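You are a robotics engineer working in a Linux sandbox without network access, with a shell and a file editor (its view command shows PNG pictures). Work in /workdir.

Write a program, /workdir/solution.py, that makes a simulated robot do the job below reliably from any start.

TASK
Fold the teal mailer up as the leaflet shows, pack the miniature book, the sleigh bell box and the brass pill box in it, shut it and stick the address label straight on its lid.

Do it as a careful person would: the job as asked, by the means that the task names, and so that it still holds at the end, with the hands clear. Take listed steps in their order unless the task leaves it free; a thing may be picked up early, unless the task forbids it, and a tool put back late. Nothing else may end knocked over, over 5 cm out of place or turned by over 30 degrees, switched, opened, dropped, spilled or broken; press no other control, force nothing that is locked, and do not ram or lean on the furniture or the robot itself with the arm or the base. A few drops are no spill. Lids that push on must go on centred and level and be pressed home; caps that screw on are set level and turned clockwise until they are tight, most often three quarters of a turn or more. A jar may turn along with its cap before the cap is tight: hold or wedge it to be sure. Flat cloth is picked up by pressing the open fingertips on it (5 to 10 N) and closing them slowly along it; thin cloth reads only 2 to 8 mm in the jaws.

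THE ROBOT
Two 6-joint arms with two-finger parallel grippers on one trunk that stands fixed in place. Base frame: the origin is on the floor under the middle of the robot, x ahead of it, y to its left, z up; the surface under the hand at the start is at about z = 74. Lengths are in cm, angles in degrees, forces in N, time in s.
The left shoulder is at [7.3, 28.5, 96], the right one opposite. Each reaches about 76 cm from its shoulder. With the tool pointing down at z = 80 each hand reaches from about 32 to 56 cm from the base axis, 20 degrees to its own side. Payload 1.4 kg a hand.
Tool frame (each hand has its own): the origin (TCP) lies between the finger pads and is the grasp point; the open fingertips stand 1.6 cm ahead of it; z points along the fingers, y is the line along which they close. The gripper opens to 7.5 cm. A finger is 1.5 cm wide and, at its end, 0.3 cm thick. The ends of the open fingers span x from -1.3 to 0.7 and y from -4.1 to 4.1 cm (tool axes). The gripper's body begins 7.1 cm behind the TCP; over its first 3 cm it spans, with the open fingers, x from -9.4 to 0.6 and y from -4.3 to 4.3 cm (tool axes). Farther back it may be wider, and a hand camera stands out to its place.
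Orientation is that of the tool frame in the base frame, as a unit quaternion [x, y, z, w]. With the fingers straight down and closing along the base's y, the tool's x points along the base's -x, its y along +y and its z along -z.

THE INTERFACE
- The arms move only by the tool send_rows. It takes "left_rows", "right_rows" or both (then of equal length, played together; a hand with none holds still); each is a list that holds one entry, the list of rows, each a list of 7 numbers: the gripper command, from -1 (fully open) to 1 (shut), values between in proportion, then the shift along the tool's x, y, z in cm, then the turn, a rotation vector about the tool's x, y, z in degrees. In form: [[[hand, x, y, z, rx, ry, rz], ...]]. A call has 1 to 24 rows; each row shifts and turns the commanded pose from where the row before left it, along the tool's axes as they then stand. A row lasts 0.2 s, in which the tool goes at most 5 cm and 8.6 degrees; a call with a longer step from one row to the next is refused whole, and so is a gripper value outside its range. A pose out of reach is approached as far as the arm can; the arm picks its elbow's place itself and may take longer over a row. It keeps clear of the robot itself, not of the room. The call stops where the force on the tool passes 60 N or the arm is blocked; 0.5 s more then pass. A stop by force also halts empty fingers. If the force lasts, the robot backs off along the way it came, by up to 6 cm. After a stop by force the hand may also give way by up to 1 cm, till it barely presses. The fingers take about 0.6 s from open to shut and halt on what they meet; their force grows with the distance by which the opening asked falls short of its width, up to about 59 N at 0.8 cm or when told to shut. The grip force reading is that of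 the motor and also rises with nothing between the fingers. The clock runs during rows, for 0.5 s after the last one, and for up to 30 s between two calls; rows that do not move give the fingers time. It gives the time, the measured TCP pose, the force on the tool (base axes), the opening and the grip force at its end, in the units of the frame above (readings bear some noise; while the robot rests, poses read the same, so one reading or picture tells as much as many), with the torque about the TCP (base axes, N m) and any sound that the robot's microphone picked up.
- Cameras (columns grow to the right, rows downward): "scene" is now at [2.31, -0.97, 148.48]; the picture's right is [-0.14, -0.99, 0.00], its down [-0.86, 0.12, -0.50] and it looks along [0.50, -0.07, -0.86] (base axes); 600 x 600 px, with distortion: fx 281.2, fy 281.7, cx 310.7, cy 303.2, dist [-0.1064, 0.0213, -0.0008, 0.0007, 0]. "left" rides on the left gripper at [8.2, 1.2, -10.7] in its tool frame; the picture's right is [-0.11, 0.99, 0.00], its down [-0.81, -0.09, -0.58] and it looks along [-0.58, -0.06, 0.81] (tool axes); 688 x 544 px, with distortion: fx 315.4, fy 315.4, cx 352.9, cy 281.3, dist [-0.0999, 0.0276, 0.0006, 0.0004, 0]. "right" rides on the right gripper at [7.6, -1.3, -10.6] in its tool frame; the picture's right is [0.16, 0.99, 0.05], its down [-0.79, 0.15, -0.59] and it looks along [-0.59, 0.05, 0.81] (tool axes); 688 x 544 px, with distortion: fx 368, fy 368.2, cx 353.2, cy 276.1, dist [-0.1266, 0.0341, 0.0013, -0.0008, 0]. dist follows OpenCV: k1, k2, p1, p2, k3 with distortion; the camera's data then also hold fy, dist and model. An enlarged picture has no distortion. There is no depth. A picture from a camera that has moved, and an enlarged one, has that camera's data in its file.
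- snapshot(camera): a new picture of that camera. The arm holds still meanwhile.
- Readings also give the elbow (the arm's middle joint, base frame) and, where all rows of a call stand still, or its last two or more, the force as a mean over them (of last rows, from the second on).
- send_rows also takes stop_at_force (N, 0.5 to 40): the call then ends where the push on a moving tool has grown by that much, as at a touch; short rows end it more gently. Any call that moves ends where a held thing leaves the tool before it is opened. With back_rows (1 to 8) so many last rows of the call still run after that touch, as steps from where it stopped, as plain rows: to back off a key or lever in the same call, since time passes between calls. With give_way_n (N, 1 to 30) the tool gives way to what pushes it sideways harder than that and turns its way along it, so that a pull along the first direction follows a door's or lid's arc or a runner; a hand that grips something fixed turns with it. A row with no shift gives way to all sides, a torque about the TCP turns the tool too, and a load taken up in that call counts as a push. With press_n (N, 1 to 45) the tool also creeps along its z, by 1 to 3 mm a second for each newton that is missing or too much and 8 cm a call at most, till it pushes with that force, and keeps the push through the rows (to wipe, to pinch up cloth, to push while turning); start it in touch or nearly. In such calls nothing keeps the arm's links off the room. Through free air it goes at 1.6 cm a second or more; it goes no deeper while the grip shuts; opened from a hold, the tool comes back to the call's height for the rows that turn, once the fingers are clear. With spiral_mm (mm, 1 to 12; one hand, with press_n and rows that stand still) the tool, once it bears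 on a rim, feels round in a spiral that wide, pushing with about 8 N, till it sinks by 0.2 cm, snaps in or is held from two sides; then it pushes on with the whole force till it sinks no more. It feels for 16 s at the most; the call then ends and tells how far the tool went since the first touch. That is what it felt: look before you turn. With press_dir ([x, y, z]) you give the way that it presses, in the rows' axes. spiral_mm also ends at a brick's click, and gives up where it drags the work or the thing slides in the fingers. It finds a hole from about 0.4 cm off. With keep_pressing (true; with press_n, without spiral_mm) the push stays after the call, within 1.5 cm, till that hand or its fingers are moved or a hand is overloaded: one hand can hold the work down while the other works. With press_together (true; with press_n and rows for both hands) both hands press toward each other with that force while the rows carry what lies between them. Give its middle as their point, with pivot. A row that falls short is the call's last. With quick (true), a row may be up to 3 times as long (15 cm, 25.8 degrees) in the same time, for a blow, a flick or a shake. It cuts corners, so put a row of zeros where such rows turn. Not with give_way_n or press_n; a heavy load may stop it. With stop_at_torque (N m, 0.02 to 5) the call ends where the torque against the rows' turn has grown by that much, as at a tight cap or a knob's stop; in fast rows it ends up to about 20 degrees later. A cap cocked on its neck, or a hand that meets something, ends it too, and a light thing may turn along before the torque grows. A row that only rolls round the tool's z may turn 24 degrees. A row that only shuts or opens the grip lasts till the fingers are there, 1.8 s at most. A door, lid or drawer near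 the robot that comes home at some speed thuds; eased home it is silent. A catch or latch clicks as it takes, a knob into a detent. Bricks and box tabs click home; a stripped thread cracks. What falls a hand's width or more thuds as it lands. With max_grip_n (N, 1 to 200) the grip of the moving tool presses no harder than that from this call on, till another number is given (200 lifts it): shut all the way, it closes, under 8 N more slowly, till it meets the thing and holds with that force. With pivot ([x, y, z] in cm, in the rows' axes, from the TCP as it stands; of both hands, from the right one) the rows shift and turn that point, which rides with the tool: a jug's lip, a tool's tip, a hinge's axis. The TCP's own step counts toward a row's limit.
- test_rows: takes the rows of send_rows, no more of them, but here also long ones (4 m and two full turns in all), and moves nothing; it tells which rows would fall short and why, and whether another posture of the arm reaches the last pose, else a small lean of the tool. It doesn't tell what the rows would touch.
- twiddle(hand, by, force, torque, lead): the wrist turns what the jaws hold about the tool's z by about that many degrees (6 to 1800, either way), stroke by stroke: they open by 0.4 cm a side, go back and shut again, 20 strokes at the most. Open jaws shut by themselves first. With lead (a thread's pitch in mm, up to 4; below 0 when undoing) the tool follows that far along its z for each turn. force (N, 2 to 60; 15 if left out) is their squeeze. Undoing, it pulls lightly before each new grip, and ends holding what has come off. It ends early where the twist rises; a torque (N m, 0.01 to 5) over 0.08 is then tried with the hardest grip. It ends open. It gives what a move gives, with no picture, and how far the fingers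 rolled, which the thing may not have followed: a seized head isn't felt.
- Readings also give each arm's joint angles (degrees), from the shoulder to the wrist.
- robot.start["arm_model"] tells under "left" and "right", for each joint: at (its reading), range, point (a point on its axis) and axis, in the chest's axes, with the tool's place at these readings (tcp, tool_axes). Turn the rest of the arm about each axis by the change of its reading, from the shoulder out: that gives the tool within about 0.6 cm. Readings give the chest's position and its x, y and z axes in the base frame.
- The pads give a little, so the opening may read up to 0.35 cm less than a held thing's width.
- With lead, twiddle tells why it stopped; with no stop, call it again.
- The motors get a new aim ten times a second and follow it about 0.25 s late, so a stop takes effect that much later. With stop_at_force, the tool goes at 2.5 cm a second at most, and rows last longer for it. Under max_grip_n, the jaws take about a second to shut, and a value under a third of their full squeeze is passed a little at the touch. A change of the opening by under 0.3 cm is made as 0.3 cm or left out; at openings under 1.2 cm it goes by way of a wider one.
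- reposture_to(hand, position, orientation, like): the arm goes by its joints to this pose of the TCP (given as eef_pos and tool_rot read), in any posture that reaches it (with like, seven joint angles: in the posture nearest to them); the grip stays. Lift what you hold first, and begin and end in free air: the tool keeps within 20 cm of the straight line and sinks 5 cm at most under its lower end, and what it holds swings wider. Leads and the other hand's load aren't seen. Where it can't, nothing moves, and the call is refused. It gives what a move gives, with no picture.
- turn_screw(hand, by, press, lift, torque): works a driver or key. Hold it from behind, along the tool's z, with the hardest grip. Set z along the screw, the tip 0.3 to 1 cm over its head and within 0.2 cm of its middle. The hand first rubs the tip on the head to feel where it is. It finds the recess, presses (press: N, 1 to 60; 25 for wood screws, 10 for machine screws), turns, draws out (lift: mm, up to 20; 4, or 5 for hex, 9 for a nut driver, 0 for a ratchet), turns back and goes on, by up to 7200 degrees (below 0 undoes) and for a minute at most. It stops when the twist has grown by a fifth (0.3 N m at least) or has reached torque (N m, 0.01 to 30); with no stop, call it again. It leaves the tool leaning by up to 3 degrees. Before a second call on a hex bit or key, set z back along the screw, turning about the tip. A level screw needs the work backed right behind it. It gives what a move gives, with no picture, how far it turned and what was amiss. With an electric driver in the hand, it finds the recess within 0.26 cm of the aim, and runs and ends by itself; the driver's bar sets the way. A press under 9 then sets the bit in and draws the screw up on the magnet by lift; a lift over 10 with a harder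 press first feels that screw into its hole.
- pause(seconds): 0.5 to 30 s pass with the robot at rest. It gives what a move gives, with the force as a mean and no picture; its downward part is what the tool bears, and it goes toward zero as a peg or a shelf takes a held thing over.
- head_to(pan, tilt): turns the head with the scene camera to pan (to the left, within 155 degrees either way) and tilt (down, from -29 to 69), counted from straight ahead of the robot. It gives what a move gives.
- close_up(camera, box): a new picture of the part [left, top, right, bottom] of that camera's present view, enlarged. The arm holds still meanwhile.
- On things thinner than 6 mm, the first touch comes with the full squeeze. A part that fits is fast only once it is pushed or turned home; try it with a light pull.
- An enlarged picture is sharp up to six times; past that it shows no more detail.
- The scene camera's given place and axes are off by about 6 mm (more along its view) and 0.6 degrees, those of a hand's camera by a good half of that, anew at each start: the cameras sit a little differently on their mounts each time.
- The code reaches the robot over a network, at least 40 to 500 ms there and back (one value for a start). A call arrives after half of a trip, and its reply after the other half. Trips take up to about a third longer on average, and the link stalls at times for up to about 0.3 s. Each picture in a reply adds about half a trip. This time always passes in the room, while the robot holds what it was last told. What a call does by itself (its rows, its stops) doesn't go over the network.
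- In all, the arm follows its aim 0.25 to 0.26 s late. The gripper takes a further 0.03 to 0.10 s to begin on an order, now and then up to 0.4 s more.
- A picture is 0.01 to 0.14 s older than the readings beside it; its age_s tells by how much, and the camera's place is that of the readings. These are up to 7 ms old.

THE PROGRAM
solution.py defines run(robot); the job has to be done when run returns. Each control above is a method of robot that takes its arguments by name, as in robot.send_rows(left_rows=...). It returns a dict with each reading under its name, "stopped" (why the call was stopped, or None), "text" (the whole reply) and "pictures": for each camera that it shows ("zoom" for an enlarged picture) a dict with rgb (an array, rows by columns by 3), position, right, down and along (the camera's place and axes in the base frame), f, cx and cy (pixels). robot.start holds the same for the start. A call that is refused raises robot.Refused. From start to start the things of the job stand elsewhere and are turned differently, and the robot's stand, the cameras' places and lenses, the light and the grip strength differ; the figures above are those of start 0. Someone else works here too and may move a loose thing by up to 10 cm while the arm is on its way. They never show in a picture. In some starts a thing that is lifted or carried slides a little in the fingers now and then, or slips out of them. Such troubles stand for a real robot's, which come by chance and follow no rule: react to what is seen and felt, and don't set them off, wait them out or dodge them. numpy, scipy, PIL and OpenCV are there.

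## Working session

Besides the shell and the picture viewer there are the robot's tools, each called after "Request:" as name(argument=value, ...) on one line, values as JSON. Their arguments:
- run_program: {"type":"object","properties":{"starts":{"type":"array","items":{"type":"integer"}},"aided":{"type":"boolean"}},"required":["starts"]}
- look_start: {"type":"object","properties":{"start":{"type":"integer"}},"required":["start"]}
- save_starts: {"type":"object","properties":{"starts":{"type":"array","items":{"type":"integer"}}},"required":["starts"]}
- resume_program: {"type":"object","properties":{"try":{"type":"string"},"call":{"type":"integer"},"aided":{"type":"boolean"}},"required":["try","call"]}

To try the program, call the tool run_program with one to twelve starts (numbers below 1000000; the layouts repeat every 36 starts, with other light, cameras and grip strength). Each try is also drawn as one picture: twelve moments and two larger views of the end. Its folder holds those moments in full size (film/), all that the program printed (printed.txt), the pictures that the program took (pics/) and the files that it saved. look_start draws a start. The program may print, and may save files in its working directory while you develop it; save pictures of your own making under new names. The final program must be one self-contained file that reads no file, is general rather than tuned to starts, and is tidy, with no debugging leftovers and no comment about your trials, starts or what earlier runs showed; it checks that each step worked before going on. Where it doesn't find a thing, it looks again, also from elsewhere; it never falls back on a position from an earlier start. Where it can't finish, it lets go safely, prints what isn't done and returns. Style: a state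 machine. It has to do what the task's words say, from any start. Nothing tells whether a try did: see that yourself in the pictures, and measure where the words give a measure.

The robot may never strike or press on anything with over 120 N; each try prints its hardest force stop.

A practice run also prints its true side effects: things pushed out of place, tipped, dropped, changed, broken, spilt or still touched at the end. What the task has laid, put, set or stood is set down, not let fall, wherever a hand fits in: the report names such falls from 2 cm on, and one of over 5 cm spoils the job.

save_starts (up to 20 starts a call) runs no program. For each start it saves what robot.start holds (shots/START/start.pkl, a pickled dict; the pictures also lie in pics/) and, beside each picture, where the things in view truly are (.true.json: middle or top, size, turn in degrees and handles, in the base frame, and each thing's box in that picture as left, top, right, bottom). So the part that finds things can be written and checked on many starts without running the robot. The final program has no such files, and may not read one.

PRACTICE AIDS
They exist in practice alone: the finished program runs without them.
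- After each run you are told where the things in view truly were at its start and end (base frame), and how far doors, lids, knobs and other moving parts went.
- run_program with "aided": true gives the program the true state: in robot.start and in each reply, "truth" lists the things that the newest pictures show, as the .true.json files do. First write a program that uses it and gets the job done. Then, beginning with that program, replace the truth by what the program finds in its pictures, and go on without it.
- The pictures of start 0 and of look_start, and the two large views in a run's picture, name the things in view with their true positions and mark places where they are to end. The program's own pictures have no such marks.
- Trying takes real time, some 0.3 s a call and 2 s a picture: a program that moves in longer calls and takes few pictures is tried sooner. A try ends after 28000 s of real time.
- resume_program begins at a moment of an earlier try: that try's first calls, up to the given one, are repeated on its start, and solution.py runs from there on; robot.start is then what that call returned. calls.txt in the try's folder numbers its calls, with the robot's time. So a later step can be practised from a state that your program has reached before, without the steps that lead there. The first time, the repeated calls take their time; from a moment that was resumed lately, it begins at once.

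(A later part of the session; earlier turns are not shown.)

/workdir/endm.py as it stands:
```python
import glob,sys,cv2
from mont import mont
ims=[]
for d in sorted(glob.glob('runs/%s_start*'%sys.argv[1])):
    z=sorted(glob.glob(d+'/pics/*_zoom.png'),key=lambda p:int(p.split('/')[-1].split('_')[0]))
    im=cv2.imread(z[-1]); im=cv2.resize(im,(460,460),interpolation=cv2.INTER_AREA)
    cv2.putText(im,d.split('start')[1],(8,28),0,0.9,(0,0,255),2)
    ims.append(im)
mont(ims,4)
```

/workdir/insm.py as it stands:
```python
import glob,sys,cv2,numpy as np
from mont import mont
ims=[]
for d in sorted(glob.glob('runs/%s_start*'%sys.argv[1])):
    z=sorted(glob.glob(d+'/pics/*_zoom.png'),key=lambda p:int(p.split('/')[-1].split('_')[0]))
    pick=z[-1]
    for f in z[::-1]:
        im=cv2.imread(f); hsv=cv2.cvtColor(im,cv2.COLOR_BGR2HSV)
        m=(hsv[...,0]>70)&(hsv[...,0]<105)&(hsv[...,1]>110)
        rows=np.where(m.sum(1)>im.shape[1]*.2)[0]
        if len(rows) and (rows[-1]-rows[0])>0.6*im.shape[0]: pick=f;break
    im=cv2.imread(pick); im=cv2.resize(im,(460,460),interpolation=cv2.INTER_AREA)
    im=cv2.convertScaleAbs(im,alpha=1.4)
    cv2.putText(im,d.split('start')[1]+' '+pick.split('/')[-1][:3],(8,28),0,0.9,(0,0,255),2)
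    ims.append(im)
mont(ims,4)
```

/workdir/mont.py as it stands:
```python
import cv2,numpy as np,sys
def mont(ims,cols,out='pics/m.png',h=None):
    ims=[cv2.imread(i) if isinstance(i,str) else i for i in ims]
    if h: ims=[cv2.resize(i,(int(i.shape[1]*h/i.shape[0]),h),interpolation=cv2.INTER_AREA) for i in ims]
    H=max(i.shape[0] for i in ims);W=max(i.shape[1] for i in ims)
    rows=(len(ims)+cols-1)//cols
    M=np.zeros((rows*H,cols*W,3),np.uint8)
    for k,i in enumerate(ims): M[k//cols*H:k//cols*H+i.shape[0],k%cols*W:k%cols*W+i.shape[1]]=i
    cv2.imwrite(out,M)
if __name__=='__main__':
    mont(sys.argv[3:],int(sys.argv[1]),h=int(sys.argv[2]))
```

Request:
run_program(starts=[384,385,386,387,388,389,390,391,393,412], aided=false)

```text
start 384: the program ran to its end; ended at 1283 s after 606 calls; force stops 0; side effects: none; picture: runs/140_start384/film.png
truly, at the start (base frame, cm): teal mailer middle [41.0, 4.7, 74.5], turned -130.0 degrees; miniature book middle [39.8, -40.6, 75.8], turned 91.0 degrees; teal mailer inside top [41.3, 4.4, 74.7], turned -130.0 degrees; sleigh bell box middle [40.1, -27.2, 76.0], turned 176.0 degrees; brass pill box middle [39.0, -33.1, 75.9], turned 35.0 degrees; address label middle [36.9, 43.3, 81.9], turned -95.0 degrees; teal mailer right back ear middle [40.1, -10.4, 74.5], turned to 0.0 degrees (shut 90.0, open 0.0); teal mailer right inner wall middle [28.3, -10.7, 74.5], turned to 0.0 degrees (shut 90.0, open 0.0); teal mailer right wall top middle [30.5, -8.0, 74.5], turned to 0.0 degrees (shut 90.0, open 0.0); label feeder middle [40.5, 42.9, 78.1], turned -95.0 degrees; teal mailer right outer wall middle [32.7, -5.3, 74.5], turned to -0.0 degrees (shut 90.0, open 0.0); teal mailer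 right lid wing middle [47.8, -15.3, 74.5], turned to 0.0 degrees (shut 90.0, open 0.0); order tray middle [39.0, -33.8, 75.0], turned -10.0 degrees; teal mailer right front ear middle [26.4, 1.0, 74.5], turned to -0.0 degrees (shut 90.0, open 0.0); teal mailer back wall middle [48.0, -1.1, 74.5], turned to -0.0 degrees (shut 90.0, open 0.0); teal mailer lid middle [54.8, -6.8, 74.5], turned to -0.0 degrees (shut 90.0, open 0.0)
truly, at the end (base frame, cm): teal mailer middle [42.4, 6.7, 74.5], turned -98.0 degrees; address label middle [42.9, 7.4, 80.8], turned -97.0 degrees; label feeder middle [40.5, 43.0, 78.1], turned -96.0 degrees; order tray middle [39.6, -34.0, 75.0], turned -9.0 degrees; mailing carton front flap middle [61.0, 35.6, 84.2], turned to 6.0 degrees (shut -90.0, open 60.0); teal mailer left wall top middle [43.6, 16.2, 80.9], turned to 87.5 degrees (shut 90.0, open 0.0); mailing carton left flap middle [64.6, 45.7, 83.7], turned to 7.0 degrees (shut -90.0, open 60.0); teal mailer left front ear middle [40.3, 16.6, 77.6], turned to 90.0 degrees (shut 90.0, open 0.0); teal mailer left outer wall middle [43.6, 16.5, 77.7], turned to 89.6 degrees (shut 90.0, open 0.0); teal mailer left inner wall middle [43.6, 15.8, 77.8], turned to 91.8 degrees (shut 90.0, open 0.0); teal mailer left lid wing middle [43.6, 15.3, 78.3], turned to 91.2 degrees (shut 90.0, open 0.0)
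truly, parts that move: teal mailer right back ear turns from 90 (shut) to 0 (open) degrees: 0 at the start, -5.4 to 156.7 on the way, 89.5 at the end; teal mailer right inner wall turns from 90 (shut) to 0 (open) degrees: 0 at the start, 0 to 106.7 on the way, 90.8 at the end; teal mailer right wall top turns from 90 (shut) to 0 (open) degrees: 0 at the start, 0 to 90.1 on the way, 88.5 at the end; teal mailer right outer wall turns from 90 (shut) to 0 (open) degrees: -0 at the start, -0.3 to 90.6 on the way, 89.6 at the end; teal mailer right lid wing turns from 90 (shut) to 0 (open) degrees: 0 at the start, -22.1 to 159.8 on the way, 91.5 at the end; teal mailer right front ear turns from 90 (shut) to 0 (open) degrees: -0 at the start, -2 to 164.7 on the way, 89.8 at the end; teal mailer back wall turns from 90 (shut) to 0 (open) degrees: -0 at the start, -0 to 91.2 on the way, 90.8 at the end; teal mailer lid turns from 90 (shut) to 0 (open) degrees: -0 at the start, -6.1 to 91.5 on the way, 91.5 at the end

start 385: the program ran to its end; ended at 1402 s after 644 calls; force stops 0; side effects: none; picture: runs/140_start385/film.png
truly, at the start (base frame, cm): teal mailer middle [30.0, 2.3, 73.3], turned -87.0 degrees; miniature book middle [40.6, -25.5, 74.6], turned 84.0 degrees; teal mailer inside top [30.4, 2.3, 73.5], turned -87.0 degrees; sleigh bell box middle [42.9, -41.4, 74.7], turned -164.0 degrees; brass pill box middle [39.9, -33.8, 74.6], turned 57.0 degrees; address label middle [25.4, 41.8, 80.7], turned -66.0 degrees; teal mailer front wall middle [21.0, 1.9, 73.3], turned to 0.0 degrees (shut 90.0, open 0.0); teal mailer right inner wall middle [31.0, -17.6, 73.3], turned to 0.0 degrees (shut 90.0, open 0.0); teal mailer left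 outer wall middle [29.3, 15.3, 73.3], turned to -0.0 degrees (shut 90.0, open 0.0); teal mailer right wall top middle [30.9, -14.1, 73.3], turned to 0.0 degrees (shut 90.0, open 0.0); teal mailer left front ear middle [20.5, 14.0, 73.3], turned to -0.0 degrees (shut 90.0, open 0.0); teal mailer back wall middle [39.1, 2.8, 73.3], turned to -0.0 degrees (shut 90.0, open 0.0); teal mailer right outer wall middle [30.7, -10.7, 73.3], turned to -0.0 degrees (shut 90.0, open 0.0); teal mailer left wall top middle [29.2, 18.8, 73.3], turned to 0.0 degrees (shut 90.0, open 0.0); teal mailer left back ear middle [38.3, 14.9, 73.3], turned to 0.0 degrees (shut 90.0, open 0.0); teal mailer right back ear middle [39.5, -9.3, 73.3], turned to 0.0 degrees (shut 90.0, open 0.0)
truly, at the end (base frame, cm): teal mailer middle [43.3, 5.7, 73.3], turned -88.0 degrees; address label middle [43.9, 5.8, 79.6], turned -88.0 degrees; label feeder middle [28.8, 43.3, 76.9], turned -66.0 degrees; mailing carton right flap middle [45.6, 35.1, 82.5], turned to 5.0 degrees (shut -90.0, open 60.0); mailing carton front flap middle [52.9, 42.9, 82.9], turned to 6.0 degrees (shut -90.0, open 60.0); order tray middle [41.6, -33.1, 73.8], turned -166.0 degrees; mailing carton back flap middle [55.0, 30.1, 82.9], turned to 4.0 degrees (shut -90.0, open 60.0); mailing carton middle [53.9, 36.5, 76.3], turned -171.0 degrees; mailing carton left flap middle [62.4, 37.9, 82.5], turned to 7.0 degrees (shut -90.0, open 60.0); teal mailer left wall top middle [43.0, 15.2, 79.6], turned to 89.7 degrees (shut 90.0, open 0.0); teal mailer left front ear middle [39.7, 15.0, 76.4], turned to 89.8 degrees (shut 90.0, open 0.0); teal mailer left outer wall middle [43.0, 15.5, 76.5], turned to 89.6 degrees (shut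 90.0, open 0.0); teal mailer left inner wall middle [43.0, 14.8, 76.5], turned to 89.6 degrees (shut 90.0, open 0.0); teal mailer left lid wing middle [43.1, 14.3, 77.1], turned to 92.3 degrees (shut 90.0, open 0.0)
truly, parts that move: teal mailer front wall turns from 90 (shut) to 0 (open) degrees: 0 at the start, 0 to 136.5 on the way, 89.4 at the end; teal mailer right inner wall turns from 90 (shut) to 0 (open) degrees: 0 at the start, 0 to 107.2 on the way, 91 at the end; teal mailer left outer wall turns from 90 (shut) to 0 (open) degrees: -0 at the start, -2.1 to 90.4 on the way, 89.6 at the end; teal mailer right wall top turns from 90 (shut) to 0 (open) degrees: 0 at the start, 0 to 98.2 on the way, 88.4 at the end; teal mailer left front ear turns from 90 (shut) to 0 (open) degrees: -0 at the start, -3.9 to 162.9 on the way, 89.8 at the end; teal mailer back wall turns from 90 (shut) to 0 (open) degrees: -0 at the start, -0 to 91.2 on the way, 90.8 at the end; teal mailer right outer wall turns from 90 (shut) to 0 (open) degrees: -0 at the start, -0.5 to 90.6 on the way, 89.6 at the end; teal mailer left wall top turns from 90 (shut) to 0 (open) degrees: 0 at the start, 0 to 90.6 on the way, 89.7 at the end

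start 386: the program ran to its end; ended at 1383 s after 653 calls; force stops 0; side effects: none; picture: runs/140_start386/film.png
truly, at the start (base frame, cm): teal mailer middle [35.4, -6.1, 75.0], turned -82.0 degrees; miniature book middle [40.5, -35.1, 76.2], turned -83.0 degrees; teal mailer inside top [35.8, -6.0, 75.2], turned -82.0 degrees; sleigh bell box middle [39.8, -51.0, 76.5], turned 13.0 degrees; brass pill box middle [40.9, -43.8, 76.3], turned -91.0 degrees; address label middle [31.7, 37.3, 82.4], turned -88.0 degrees; teal mailer left front ear middle [24.8, 4.6, 75.0], turned to -0.0 degrees (shut 90.0, open 0.0); teal mailer left outer wall middle [33.5, 6.8, 75.0], turned to -0.0 degrees (shut 90.0, open 0.0); teal mailer front wall middle [26.5, -7.4, 75.0], turned to 0.0 degrees (shut 90.0, open 0.0); teal mailer left wall top middle [33.0, 10.2, 75.0], turned to 0.0 degrees (shut 90.0, open 0.0); teal mailer left inner wall middle [32.5, 13.6, 75.0], turned to 0.0 degrees (shut 90.0, open 0.0); teal mailer left back ear middle [42.4, 7.2, 75.0], turned to 0.0 degrees (shut 90.0, open 0.0); teal mailer back wall middle [44.4, -4.8, 75.0], turned to -0.0 degrees (shut 90.0, open 0.0); teal mailer right front ear middle [28.3, -19.4, 75.0], turned to -0.0 degrees (shut 90.0, open 0.0); teal mailer right outer wall middle [37.3, -18.9, 75.0], turned to -0.0 degrees (shut 90.0, open 0.0); order tray middle [40.1, -42.6, 75.5], turned -171.0 degrees
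truly, at the end (base frame, cm): teal mailer middle [41.7, 6.7, 75.0], turned -87.0 degrees; address label middle [42.0, 6.8, 81.3], turned -87.0 degrees; label feeder middle [35.4, 37.4, 78.6], turned -88.0 degrees; order tray middle [39.3, -42.2, 75.5], turned -166.0 degrees; mailing carton back flap middle [56.5, 30.7, 84.7], turned to 4.0 degrees (shut -90.0, open 60.0); mailing carton left flap middle [51.4, 21.3, 84.2], turned to 7.0 degrees (shut -90.0, open 60.0); teal mailer left wall top middle [41.2, 16.2, 81.4], turned to 88.3 degrees (shut 90.0, open 0.0); teal mailer left front ear middle [37.9, 16.1, 78.1], turned to 89.8 degrees (shut 90.0, open 0.0); teal mailer left outer wall middle [41.2, 16.6, 78.2], turned to 89.6 degrees (shut 90.0, open 0.0); teal mailer left inner wall middle [41.2, 15.9, 78.3], turned to 91.1 degrees (shut 90.0, open 0.0); teal mailer left lid wing middle [41.4, 15.3, 78.8], turned to 92.3 degrees (shut 90.0, open 0.0)
truly, parts that move: teal mailer left front ear turns from 90 (shut) to 0 (open) degrees: -0 at the start, -2.2 to 165.3 on the way, 89.8 at the end; teal mailer left outer wall turns from 90 (shut) to 0 (open) degrees: -0 at the start, -8.9 to 90.6 on the way, 89.6 at the end; teal mailer front wall turns from 90 (shut) to 0 (open) degrees: 0 at the start, 0 to 135.5 on the way, 89.4 at the end; teal mailer left wall top turns from 90 (shut) to 0 (open) degrees: 0 at the start, -0.1 to 89.3 on the way, 88.3 at the end; teal mailer left inner wall turns from 90 (shut) to 0 (open) degrees: 0 at the start, 0 to 114.6 on the way, 91.1 at the end; teal mailer left back ear turns from 90 (shut) to 0 (open) degrees: 0 at the start, -4.3 to 159.7 on the way, 89.5 at the end; teal mailer back wall turns from 90 (shut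) to 0 (open) degrees: -0 at the start, -0 to 91.2 on the way, 90.8 at the end; teal mailer right front ear turns from 90 (shut) to 0 (open) degrees: -0 at the start, -2.2 to 166.2 on the way, 89.5 at the end
The check failed after trying to set the left ears again

start 387: the program ran to its end; ended at 1366 s after 634 calls; force stops 0; side effects: none; picture: runs/140_start387/film.png
truly, at the start (base frame, cm): teal mailer middle [35.8, -9.4, 74.4], turned -91.0 degrees; miniature book middle [45.5, -41.2, 75.7], turned -55.0 degrees; teal mailer inside top [36.2, -9.4, 74.6], turned -91.0 degrees; sleigh bell box middle [30.8, -45.9, 75.9], turned -61.0 degrees; brass pill box middle [36.7, -43.6, 75.8], turned -68.0 degrees; address label middle [43.4, 26.1, 81.8], turned -50.0 degrees; label feeder middle [46.2, 28.5, 78.0], turned -50.0 degrees; teal mailer right front ear middle [26.6, -21.3, 74.4], turned to -0.0 degrees (shut 90.0, open 0.0); teal mailer right inner wall middle [35.4, -29.3, 74.4], turned to 0.0 degrees (shut 90.0, open 0.0); teal mailer right wall top middle [35.4, -25.9, 74.4], turned to 0.0 degrees (shut 90.0, open 0.0); teal mailer right outer wall middle [35.5, -22.4, 74.4], turned to -0.0 degrees (shut 90.0, open 0.0); order tray middle [38.7, -43.3, 74.9], turned -64.0 degrees; teal mailer right back ear middle [44.5, -21.8, 74.4], turned to 0.0 degrees (shut 90.0, open 0.0); teal mailer front wall middle [26.8, -9.2, 74.4], turned to 0.0 degrees (shut 90.0, open 0.0); teal mailer left inner wall middle [36.3, 10.5, 74.4], turned to 0.0 degrees (shut 90.0, open 0.0); teal mailer back wall middle [44.9, -9.7, 74.4], turned to -0.0 degrees (shut 90.0, open 0.0)
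truly, at the end (base frame, cm): teal mailer middle [42.0, 5.9, 74.4], turned -89.0 degrees; address label middle [42.3, 5.8, 80.7], turned -89.0 degrees; order tray middle [39.0, -42.7, 74.9], turned -61.0 degrees; label feeder middle [46.2, 28.4, 78.0], turned -50.0 degrees; teal mailer left wall top middle [41.9, 15.5, 80.7], turned to 89.8 degrees (shut 90.0, open 0.0); teal mailer left front ear middle [38.6, 15.4, 77.5], turned to 89.9 degrees (shut 90.0, open 0.0); teal mailer left outer wall middle [41.9, 15.8, 77.6], turned to 89.6 degrees (shut 90.0, open 0.0); teal mailer left inner wall middle [41.9, 15.1, 77.6], turned to 89.5 degrees (shut 90.0, open 0.0); teal mailer left lid wing middle [42.0, 14.5, 78.2], turned to 92.5 degrees (shut 90.0, open 0.0)
truly, parts that move: teal mailer right front ear turns from 90 (shut) to 0 (open) degrees: -0 at the start, -2.3 to 165.6 on the way, 89.9 at the end; teal mailer right inner wall turns from 90 (shut) to 0 (open) degrees: 0 at the start, 0 to 105.7 on the way, 89.1 at the end; teal mailer right wall top turns from 90 (shut) to 0 (open) degrees: 0 at the start, 0 to 98.3 on the way, 90.2 at the end; teal mailer right outer wall turns from 90 (shut) to 0 (open) degrees: -0 at the start, -0.7 to 90.7 on the way, 89.6 at the end; teal mailer right back ear turns from 90 (shut) to 0 (open) degrees: 0 at the start, -2.9 to 158 on the way, 89.5 at the end; teal mailer front wall turns from 90 (shut) to 0 (open) degrees: 0 at the start, 0 to 135.6 on the way, 89.4 at the end; teal mailer left inner wall turns from 90 (shut) to 0 (open) degrees: 0 at the start, 0 to 111 on the way, 89.5 at the end; teal mailer back wall turns from 90 (shut) to 0 (open) degrees: -0 at the start, -0 to 91.2 on the way, 90.8 at the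 end
Trouble trying to pack the book: the book is not in the fingers
Trouble trying to pack the book: the book is not in the fingers

start 388: the program ran to its end; ended at 1367 s after 621 calls; force stops 0; side effects: none; picture: runs/140_start388/film.png
truly, at the start (base frame, cm): teal mailer middle [47.7, -5.0, 74.1], turned -110.0 degrees; miniature book middle [48.5, -34.4, 75.3], turned -36.0 degrees; teal mailer inside top [48.1, -5.1, 74.2], turned -110.0 degrees; sleigh bell box middle [61.9, -41.0, 75.5], turned 47.0 degrees; brass pill box middle [56.9, -37.3, 75.3], turned -31.0 degrees; address label middle [51.0, 36.4, 81.4], turned -71.0 degrees; teal mailer front wall middle [39.3, -1.8, 74.1], turned to 0.0 degrees (shut 90.0, open 0.0); teal mailer left front ear middle [43.6, 9.5, 74.1], turned to -0.0 degrees (shut 90.0, open 0.0); teal mailer right front ear middle [35.1, -13.2, 74.1], turned to -0.0 degrees (shut 90.0, open 0.0); teal mailer left outer wall middle [52.3, 7.2, 74.1], turned to -0.0 degrees (shut 90.0, open 0.0); teal mailer left wall top middle [53.5, 10.5, 74.1], turned to 0.0 degrees (shut 90.0, open 0.0); teal mailer right outer wall middle [43.2, -17.1, 74.1], turned to -0.0 degrees (shut 90.0, open 0.0); teal mailer left inner wall middle [54.7, 13.7, 74.1], turned to 0.0 degrees (shut 90.0, open 0.0); teal mailer right wall top middle [42.0, -20.4, 74.1], turned to 0.0 degrees (shut 90.0, open 0.0); teal mailer right inner wall middle [40.8, -23.6, 74.1], turned to 0.0 degrees (shut 90.0, open 0.0); teal mailer back wall middle [56.2, -8.1, 74.1], turned to -0.0 degrees (shut 90.0, open 0.0)
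truly, at the end (base frame, cm): teal mailer middle [43.7, 5.9, 74.1], turned -90.0 degrees; address label middle [44.2, 5.9, 80.4], turned -90.0 degrees; label feeder middle [54.5, 37.6, 77.7], turned -71.0 degrees; order tray middle [55.1, -37.2, 74.5], turned -134.0 degrees; teal mailer left wall top middle [43.8, 15.4, 80.4], turned to 88.1 degrees (shut 90.0, open 0.0); teal mailer left front ear middle [40.5, 15.4, 77.1], turned to 89.8 degrees (shut 90.0, open 0.0); teal mailer left outer wall middle [43.8, 15.7, 77.2], turned to 89.6 degrees (shut 90.0, open 0.0); teal mailer left inner wall middle [43.8, 15.0, 77.3], turned to 91.2 degrees (shut 90.0, open 0.0); mailing carton left flap middle [66.6, 38.0, 83.2], turned to 7.0 degrees (shut -90.0, open 60.0); teal mailer left lid wing middle [43.9, 14.4, 77.8], turned to 93.6 degrees (shut 90.0, open 0.0)
truly, parts that move: teal mailer front wall turns from 90 (shut) to 0 (open) degrees: 0 at the start, 0 to 135.9 on the way, 89.4 at the end; teal mailer left front ear turns from 90 (shut) to 0 (open) degrees: -0 at the start, -2.9 to 166 on the way, 89.8 at the end; teal mailer right front ear turns from 90 (shut) to 0 (open) degrees: -0 at the start, -2.9 to 164.3 on the way, 89.8 at the end; teal mailer left outer wall turns from 90 (shut) to 0 (open) degrees: -0 at the start, -3.9 to 90.6 on the way, 89.6 at the end; teal mailer left wall top turns from 90 (shut) to 0 (open) degrees: 0 at the start, -0.1 to 89.3 on the way, 88.1 at the end; teal mailer right outer wall turns from 90 (shut) to 0 (open) degrees: -0 at the start, -1.1 to 90.6 on the way, 89.6 at the end; teal mailer left inner wall turns from 90 (shut) to 0 (open) degrees: 0 at the start, -0.1 to 120.7 on the way, 91.2 at the end; teal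 mailer right wall top turns from 90 (shut) to 0 (open) degrees: 0 at the start, 0 to 93.4 on the way, 92.3 at the end

start 389: the program ran to its end; ended at 1356 s after 588 calls; force stops 0; side effects: none; picture: runs/140_start389/film.png
truly, at the start (base frame, cm): teal mailer middle [38.4, -2.0, 74.1], turned -72.0 degrees; miniature book middle [54.2, -46.3, 75.4], turned 114.0 degrees; teal mailer inside top [38.8, -1.8, 74.2], turned -72.0 degrees; sleigh bell box middle [51.2, -33.0, 75.5], turned 13.0 degrees; brass pill box middle [51.8, -40.6, 75.4], turned 155.0 degrees; address label middle [38.7, 34.6, 81.4], turned -67.0 degrees; teal mailer left front ear middle [26.2, 6.8, 74.1], turned to -0.0 degrees (shut 90.0, open 0.0); teal mailer front wall middle [29.9, -4.8, 74.1], turned to 0.0 degrees (shut 90.0, open 0.0); teal mailer left outer wall middle [34.4, 10.4, 74.1], turned to -0.0 degrees (shut 90.0, open 0.0); teal mailer left wall top middle [33.3, 13.7, 74.1], turned to 0.0 degrees (shut 90.0, open 0.0); teal mailer left inner wall middle [32.2, 17.0, 74.1], turned to 0.0 degrees (shut 90.0, open 0.0); teal mailer left back ear middle [43.1, 12.3, 74.1], turned to 0.0 degrees (shut 90.0, open 0.0); teal mailer right front ear middle [33.8, -16.3, 74.1], turned to -0.0 degrees (shut 90.0, open 0.0); teal mailer back wall middle [47.1, 0.9, 74.1], turned to -0.0 degrees (shut 90.0, open 0.0); teal mailer right outer wall middle [42.5, -14.3, 74.1], turned to -0.0 degrees (shut 90.0, open 0.0); teal mailer right wall top middle [43.6, -17.6, 74.1], turned to 0.0 degrees (shut 90.0, open 0.0)
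truly, at the end (base frame, cm): teal mailer middle [44.2, 5.7, 74.1], turned -88.0 degrees; address label middle [44.4, 5.8, 80.4], turned -88.0 degrees; label feeder middle [42.2, 36.0, 77.7], turned -67.0 degrees; order tray middle [52.9, -39.4, 74.6], turned 27.0 degrees; mailing carton back flap middle [59.8, 34.7, 83.7], turned to 4.0 degrees (shut -90.0, open 60.0); mailing carton right flap middle [62.5, 45.0, 83.3], turned to 5.0 degrees (shut -90.0, open 60.0); teal mailer left wall top middle [43.9, 15.2, 80.4], turned to 90.1 degrees (shut 90.0, open 0.0); teal mailer left front ear middle [40.6, 15.0, 77.1], turned to 89.7 degrees (shut 90.0, open 0.0); teal mailer left outer wall middle [43.9, 15.5, 77.3], turned to 89.6 degrees (shut 90.0, open 0.0); teal mailer left inner wall middle [43.9, 14.8, 77.3], turned to 89.2 degrees (shut 90.0, open 0.0); teal mailer left lid wing middle [44.0, 14.3, 77.8], turned to 91.5 degrees (shut 90.0, open 0.0)
truly, parts that move: teal mailer left front ear turns from 90 (shut) to 0 (open) degrees: -0 at the start, -2.9 to 162.2 on the way, 89.7 at the end; teal mailer front wall turns from 90 (shut) to 0 (open) degrees: 0 at the start, 0 to 135.9 on the way, 89.4 at the end; teal mailer left outer wall turns from 90 (shut) to 0 (open) degrees: -0 at the start, -6.2 to 90.4 on the way, 89.6 at the end; teal mailer left wall top turns from 90 (shut) to 0 (open) degrees: 0 at the start, 0 to 98.8 on the way, 90.1 at the end; teal mailer left inner wall turns from 90 (shut) to 0 (open) degrees: 0 at the start, 0 to 103.4 on the way, 89.2 at the end; teal mailer left back ear turns from 90 (shut) to 0 (open) degrees: 0 at the start, -3.9 to 159.3 on the way, 89.5 at the end; teal mailer right front ear turns from 90 (shut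) to 0 (open) degrees: -0 at the start, -2.9 to 165.7 on the way, 89.9 at the end; teal mailer back wall turns from 90 (shut) to 0 (open) degrees: -0 at the start, -0 to 91.2 on the way, 90.8 at the end

start 390: the program ran to its end; ended at 1444 s after 679 calls; force stops 0; side effects: none; picture: runs/140_start390/film.png
truly, at the start (base frame, cm): teal mailer middle [46.1, 16.1, 74.9], turned -76.0 degrees; miniature book middle [53.6, -28.3, 76.2], turned -35.0 degrees; teal mailer inside top [46.4, 16.2, 75.1], turned -76.0 degrees; sleigh bell box middle [40.7, -21.1, 76.4], turned 55.0 degrees; brass pill box middle [47.9, -25.8, 76.2], turned 147.0 degrees; address label middle [32.1, 45.2, 82.3], turned -84.0 degrees; teal mailer front wall middle [37.3, 13.9, 74.9], turned to 0.0 degrees (shut 90.0, open 0.0); teal mailer left front ear middle [34.5, 25.6, 74.9], turned to -0.0 degrees (shut 90.0, open 0.0); teal mailer left outer wall middle [42.9, 28.7, 74.9], turned to -0.0 degrees (shut 90.0, open 0.0); teal mailer left wall top middle [42.0, 32.0, 74.9], turned to 0.0 degrees (shut 90.0, open 0.0); teal mailer left inner wall middle [41.2, 35.4, 74.9], turned to 0.0 degrees (shut 90.0, open 0.0); teal mailer right front ear middle [40.4, 2.1, 74.9], turned to -0.0 degrees (shut 90.0, open 0.0); teal mailer back wall middle [54.9, 18.3, 74.9], turned to -0.0 degrees (shut 90.0, open 0.0); teal mailer left back ear middle [51.8, 30.0, 74.9], turned to 0.0 degrees (shut 90.0, open 0.0); teal mailer right outer wall middle [49.2, 3.5, 74.9], turned to -0.0 degrees (shut 90.0, open 0.0); label feeder middle [35.8, 45.5, 78.5], turned -84.0 degrees
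truly, at the end (base frame, cm): teal mailer middle [41.4, 3.9, 74.9], turned -91.0 degrees; address label middle [42.0, 4.4, 81.2], turned -91.0 degrees; label feeder middle [35.8, 45.6, 78.5], turned -84.0 degrees; mailing carton front flap middle [59.1, 50.0, 84.5], turned to 6.0 degrees (shut -90.0, open 60.0); order tray middle [47.6, -25.4, 75.4], turned 52.0 degrees; mailing carton right flap middle [63.6, 40.3, 84.1], turned to 5.0 degrees (shut -90.0, open 60.0); teal mailer left wall top middle [41.7, 13.4, 81.2], turned to 90.1 degrees (shut 90.0, open 0.0); teal mailer left front ear middle [38.4, 13.5, 78.0], turned to 89.7 degrees (shut 90.0, open 0.0); teal mailer left outer wall middle [41.7, 13.8, 78.1], turned to 89.6 degrees (shut 90.0, open 0.0); teal mailer left inner wall middle [41.7, 13.1, 78.1], turned to 89.2 degrees (shut 90.0, open 0.0); teal mailer left lid wing middle [41.7, 12.5, 78.7], turned to 92.2 degrees (shut 90.0, open 0.0); mailing carton left flap middle [67.4, 56.9, 84.1], turned to 7.0 degrees (shut -90.0, open 60.0)
truly, parts that move: teal mailer front wall turns from 90 (shut) to 0 (open) degrees: 0 at the start, 0 to 137.2 on the way, 89.4 at the end; teal mailer left front ear turns from 90 (shut) to 0 (open) degrees: -0 at the start, -5 to 162.5 on the way, 89.7 at the end; teal mailer left outer wall turns from 90 (shut) to 0 (open) degrees: -0 at the start, -1.3 to 90.6 on the way, 89.6 at the end; teal mailer left wall top turns from 90 (shut) to 0 (open) degrees: 0 at the start, -0.1 to 98 on the way, 90.1 at the end; teal mailer left inner wall turns from 90 (shut) to 0 (open) degrees: 0 at the start, 0 to 107.8 on the way, 89.2 at the end; teal mailer right front ear turns from 90 (shut) to 0 (open) degrees: -0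 at the start, -5 to 151.9 on the way, 89.5 at the end; teal mailer back wall turns from 90 (shut) to 0 (open) degrees: -0 at the start, -0.5 to 91.2 on the way, 91 at the end; teal mailer left back ear turns from 90 (shut) to 0 (open) degrees: 0 at the start, -1.9 to 166.2 on the way, 89.5 at the end

start 391: the program ran to its end; ended at 1581 s after 661 calls; force stops 0; side effects: none; picture: runs/140_start391/film.png
truly, at the start (base frame, cm): teal mailer middle [34.9, 12.3, 73.4], turned -100.0 degrees; miniature book middle [36.9, -17.8, 74.8], turned -158.0 degrees; teal mailer inside top [35.2, 12.3, 73.6], turned -100.0 degrees; sleigh bell box middle [49.8, -16.3, 74.9], turned 90.0 degrees; brass pill box middle [42.7, -14.5, 74.7], turned 91.0 degrees; address label middle [22.6, 49.5, 80.8], turned -87.0 degrees; teal mailer left outer wall middle [37.0, 25.2, 73.4], turned to -0.0 degrees (shut 90.0, open 0.0); teal mailer left front ear middle [28.1, 25.8, 73.4], turned to -0.0 degrees (shut 90.0, open 0.0); teal mailer left wall top middle [37.6, 28.6, 73.4], turned to 0.0 degrees (shut 90.0, open 0.0); teal mailer front wall middle [26.0, 13.9, 73.4], turned to 0.0 degrees (shut 90.0, open 0.0); teal mailer left back ear middle [45.7, 22.8, 73.4], turned to 0.0 degrees (shut 90.0, open 0.0); teal mailer left inner wall middle [38.2, 32.0, 73.4], turned to 0.0 degrees (shut 90.0, open 0.0); teal mailer back wall middle [43.8, 10.8, 73.4], turned to -0.0 degrees (shut 90.0, open 0.0); teal mailer right outer wall middle [32.7, -0.5, 73.4], turned to -0.0 degrees (shut 90.0, open 0.0); teal mailer right front ear middle [24.0, 1.9, 73.4], turned to -0.0 degrees (shut 90.0, open 0.0); teal mailer left lid wing middle [54.5, 20.2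, 73.4], turned to 0.0 degrees (shut 90.0, open 0.0)
truly, at the end (base frame, cm): teal mailer middle [41.5, 6.1, 73.4], turned -86.0 degrees; address label middle [41.8, 6.6, 79.8], turned -85.0 degrees; label feeder middle [26.3, 49.7, 77.0], turned -87.0 degrees; mailing carton left flap middle [46.7, 48.8, 82.6], turned to 7.0 degrees (shut -90.0, open 60.0); mailing carton back flap middle [52.7, 57.6, 83.1], turned to 4.0 degrees (shut -90.0, open 60.0); mailing carton front flap middle [56.9, 45.4, 83.1], turned to 6.0 degrees (shut -90.0, open 60.0); mailing carton middle [54.8, 51.6, 76.4], turned 19.0 degrees; mailing carton right flap middle [62.8, 54.3, 82.6], turned to 5.0 degrees (shut -90.0, open 60.0); teal mailer left wall top middle [40.9, 15.6, 79.8], turned to 90.0 degrees (shut 90.0, open 0.0); teal mailer left front ear middle [37.6, 15.4, 76.5], turned to 89.8 degrees (shut 90.0, open 0.0); teal mailer left outer wall middle [40.9, 15.9, 76.6], turned to 89.6 degrees (shut 90.0, open 0.0); teal mailer left inner wall middle [40.9, 15.2, 76.7], turned to 89.4 degrees (shut 90.0, open 0.0); teal mailer left lid wing middle [41.0, 14.7, 77.2], turned to 92.3 degrees (shut 90.0, open 0.0); order tray middle [44.0, -17.5, 73.9], turned -73.0 degrees
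truly, parts that move: teal mailer left outer wall turns from 90 (shut) to 0 (open) degrees: -0 at the start, -4.9 to 90.5 on the way, 89.6 at the end; teal mailer left front ear turns from 90 (shut) to 0 (open) degrees: -0 at the start, -4.3 to 164.6 on the way, 89.8 at the end; teal mailer left wall top turns from 90 (shut) to 0 (open) degrees: 0 at the start, -0.1 to 90.3 on the way, 90 at the end; teal mailer front wall turns from 90 (shut) to 0 (open) degrees: 0 at the start, 0 to 136.8 on the way, 89.4 at the end; teal mailer left back ear turns from 90 (shut) to 0 (open) degrees: 0 at the start, 0 to 158.7 on the way, 89.5 at the end; teal mailer left inner wall turns from 90 (shut) to 0 (open) degrees: 0 at the start, -0.3 to 107.2 on the way, 89.4 at the end; teal mailer back wall turns from 90 (shut) to 0 (open) degrees: -0 at the start, -0 to 91.2 on the way, 90.8 at the end; teal mailer right outer wall turns from 90 (shut) to 0 (open) degrees: -0 at the start, -0 to 90.6 on the way, 89.6 at the end

start 393: the program ran to its end; ended at 1414 s after 688 calls; force stops 0; side effects: none; picture: runs/140_start393/film.png
truly, at the start (base frame, cm): teal mailer middle [37.6, -5.7, 74.5], turned -124.0 degrees; miniature book middle [31.3, -48.6, 75.8], turned -178.0 degrees; teal mailer inside top [37.9, -6.0, 74.7], turned -124.0 degrees; sleigh bell box middle [32.0, -33.2, 76.0], turned 90.0 degrees; brass pill box middle [31.9, -40.6, 75.9], turned -5.0 degrees; address label middle [40.1, 33.0, 81.9], turned -78.0 degrees; teal mailer right inner wall middle [26.5, -22.3, 74.5], turned to 0.0 degrees (shut 90.0, open 0.0); teal mailer right wall top middle [28.4, -19.4, 74.5], turned to 0.0 degrees (shut 90.0, open 0.0); teal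 mailer front wall middle [30.1, -0.7, 74.5], turned to 0.0 degrees (shut 90.0, open 0.0); teal mailer right outer wall middle [30.4, -16.5, 74.5], turned to -0.0 degrees (shut 90.0, open 0.0); teal mailer right back ear middle [38.3, -20.8, 74.5], turned to 0.0 degrees (shut 90.0, open 0.0); order tray middle [32.7, -40.6, 75.0], turned -1.0 degrees; teal mailer right front ear middle [23.4, -10.8, 74.5], turned to -0.0 degrees (shut 90.0, open 0.0); teal mailer left front ear middle [36.9, 9.3, 74.5], turned to -0.0 degrees (shut 90.0, open 0.0); teal mailer right lid wing middle [46.4, -24.9, 74.5], turned to 0.0 degrees (shut 90.0, open 0.0); teal mailer left outer wall middle [44.8, 5.1, 74.5], turned to -0.0 degrees (shut 90.0, open 0.0)
truly, at the end (base frame, cm): teal mailer middle [46.3, 9.0, 74.5], turned -92.0 degrees; address label middle [46.1, 9.1, 80.8], turned -92.0 degrees; order tray middle [32.8, -40.7, 75.0], turned -1.0 degrees; label feeder middle [43.7, 33.7, 78.1], turned -78.0 degrees; teal mailer left wall top middle [46.6, 18.5, 80.8], turned to 89.8 degrees (shut 90.0, open 0.0); teal mailer left front ear middle [43.3, 18.6, 77.6], turned to 89.8 degrees (shut 90.0, open 0.0); teal mailer left outer wall middle [46.6, 18.8, 77.7], turned to 89.6 degrees (shut 90.0, open 0.0); teal mailer left inner wall middle [46.6, 18.1, 77.7], turned to 89.5 degrees (shut 90.0, open 0.0); teal mailer left lid wing middle [46.6, 17.5, 78.3], turned to 93.2 degrees (shut 90.0, open 0.0)
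truly, parts that move: teal mailer right inner wall turns from 90 (shut) to 0 (open) degrees: 0 at the start, 0 to 111.2 on the way, 90.2 at the end; teal mailer right wall top turns from 90 (shut) to 0 (open) degrees: 0 at the start, 0 to 90.3 on the way, 89.2 at the end; teal mailer front wall turns from 90 (shut) to 0 (open) degrees: 0 at the start, 0 to 132.8 on the way, 89.6 at the end; teal mailer right outer wall turns from 90 (shut) to 0 (open) degrees: -0 at the start, -0.3 to 91.2 on the way, 89.6 at the end; teal mailer right back ear turns from 90 (shut) to 0 (open) degrees: 0 at the start, -0.5 to 151.3 on the way, 89.5 at the end; teal mailer right front ear turns from 90 (shut) to 0 (open) degrees: -0 at the start, -0 to 170.5 on the way, 89.9 at the end; teal mailer left front ear turns from 90 (shut) to 0 (open) degrees: -0 at the start, -0 to 170.1 on the way, 89.8 at the end; teal mailer right lid wing turns from 90 (shut) to 0 (open) degrees: 0 at the start, -22.6 to 165.5 on the way, 94.6 at the end

start 412: the program ran to its end; ended at 1402 s after 710 calls; force stops 0; side effects: none; picture: runs/140_start412/film.png
truly, at the start (base frame, cm): teal mailer middle [33.3, -5.9, 73.8], turned -167.0 degrees; miniature book middle [37.0, -50.3, 75.0], turned -17.0 degrees; teal mailer inside top [33.4, -6.3, 74.0], turned -167.0 degrees; sleigh bell box middle [25.4, -40.6, 75.3], turned -125.0 degrees; brass pill box middle [31.3, -43.8, 75.1], turned -141.0 degrees; address label middle [29.8, 24.7, 81.2], turned -68.0 degrees; teal mailer front wall middle [31.2, 2.8, 73.8], turned to 0.0 degrees (shut 90.0, open 0.0); teal mailer right front ear middle [19.4, 0.0, 73.8], turned to -0.0 degrees (shut 90.0, open 0.0);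 teal mailer right outer wall middle [20.6, -8.9, 73.8], turned to -0.0 degrees (shut 90.0, open 0.0); teal mailer right lid wing middle [26.7, -26.0, 73.8], turned to 0.0 degrees (shut 90.0, open 0.0); teal mailer right wall top middle [17.2, -9.7, 73.8], turned to -0.0 degrees (shut 90.0, open 0.0); teal mailer back wall middle [35.3, -14.8, 73.8], turned to -0.0 degrees (shut 90.0, open 0.0); teal mailer right inner wall middle [13.9, -10.5, 73.8], turned to -0.0 degrees (shut 90.0, open 0.0); teal mailer left front ear middle [43.0, 5.5, 73.8], turned to -0.0 degrees (shut 90.0, open 0.0); teal mailer right back ear middle [23.5, -17.4, 73.8], turned to 0.0 degrees (shut 90.0, open 0.0); teal mailer lid middle [37.4, -23.4, 73.8], turned to -0.0 degrees (shut 90.0, open 0.0)
truly, at the end (base frame, cm): teal mailer middle [43.8, 7.5, 73.8], turned -92.0 degrees; address label middle [44.0, 7.6, 80.1], turned -91.0 degrees; order tray middle [31.1, -45.4, 74.3], turned -124.0 degrees; label feeder middle [33.3, 26.0, 77.4], turned -68.0 degrees; mailing carton front flap middle [57.9, 30.4, 83.4], turned to 6.0 degrees (shut -90.0, open 60.0); teal mailer left wall top middle [44.1, 17.0, 80.1], turned to 89.4 degrees (shut 90.0, open 0.0); teal mailer left front ear middle [40.8, 17.1, 76.9], turned to 89.5 degrees (shut 90.0, open 0.0); teal mailer left outer wall middle [44.1, 17.3, 77.0], turned to 89.6 degrees (shut 90.0, open 0.0); teal mailer left inner wall middle [44.1, 16.6, 77.0], turned to 90.0 degrees (shut 90.0, open 0.0); teal mailer left lid wing middle [44.2, 16.1, 77.6], turned to 91.8 degrees (shut 90.0, open 0.0)
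truly, parts that move: teal mailer front wall turns from 90 (shut) to 0 (open) degrees: 0 at the start, 0 to 136.3 on the way, 89.4 at the end; teal mailer right front ear turns from 90 (shut) to 0 (open) degrees: -0 at the start, -3.4 to 167.3 on the way, 89.9 at the end; teal mailer right outer wall turns from 90 (shut) to 0 (open) degrees: -0 at the start, -0.8 to 91.2 on the way, 89.6 at the end; teal mailer right lid wing turns from 90 (shut) to 0 (open) degrees: 0 at the start, -12.8 to 164.9 on the way, 94.2 at the end; teal mailer right wall top turns from 90 (shut) to 0 (open) degrees: -0 at the start, -0 to 90.1 on the way, 89.7 at the end; teal mailer back wall turns from 90 (shut) to 0 (open) degrees: -0 at the start, -0 to 91.2 on the way, 90.9 at the end; teal mailer right inner wall turns from 90 (shut) to 0 (open) degrees: -0 at the start, -0 to 111.6 on the way, 89.6 at the end; teal mailer left front ear turns from 90 (shut) to 0 (open) degrees: -0 at the start, -3.4 to 157.7 on the way, 89.5 at the end
Trouble trying to roll the right side over: a side wall does not roll over
```

```bash
cd /workdir && cmp solution.py runs/140_start412/solution.py && echo "solution.py is the tried file"; timeout 100 python3 insm.py 140 && cp pics/m.png pics/inside140.png; timeout 60 python3 endm.py 140 && cp pics/m.png pics/end140.png; grep -nE "truth|true_of|open\(|pickle|imwrite|log\(|peek|checkpoint" solution.py | head
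```

```text
solution.py is the tried file
881:    brightness = np.log(picture.rgb.mean(2) + 40)
913:        misfit = np.abs(np.log((np.sort(sides) + step) / [thing.wide, thing.long])).sum()
922:    blue = np.log(picture.rgb[..., 2] + 20.0)
```

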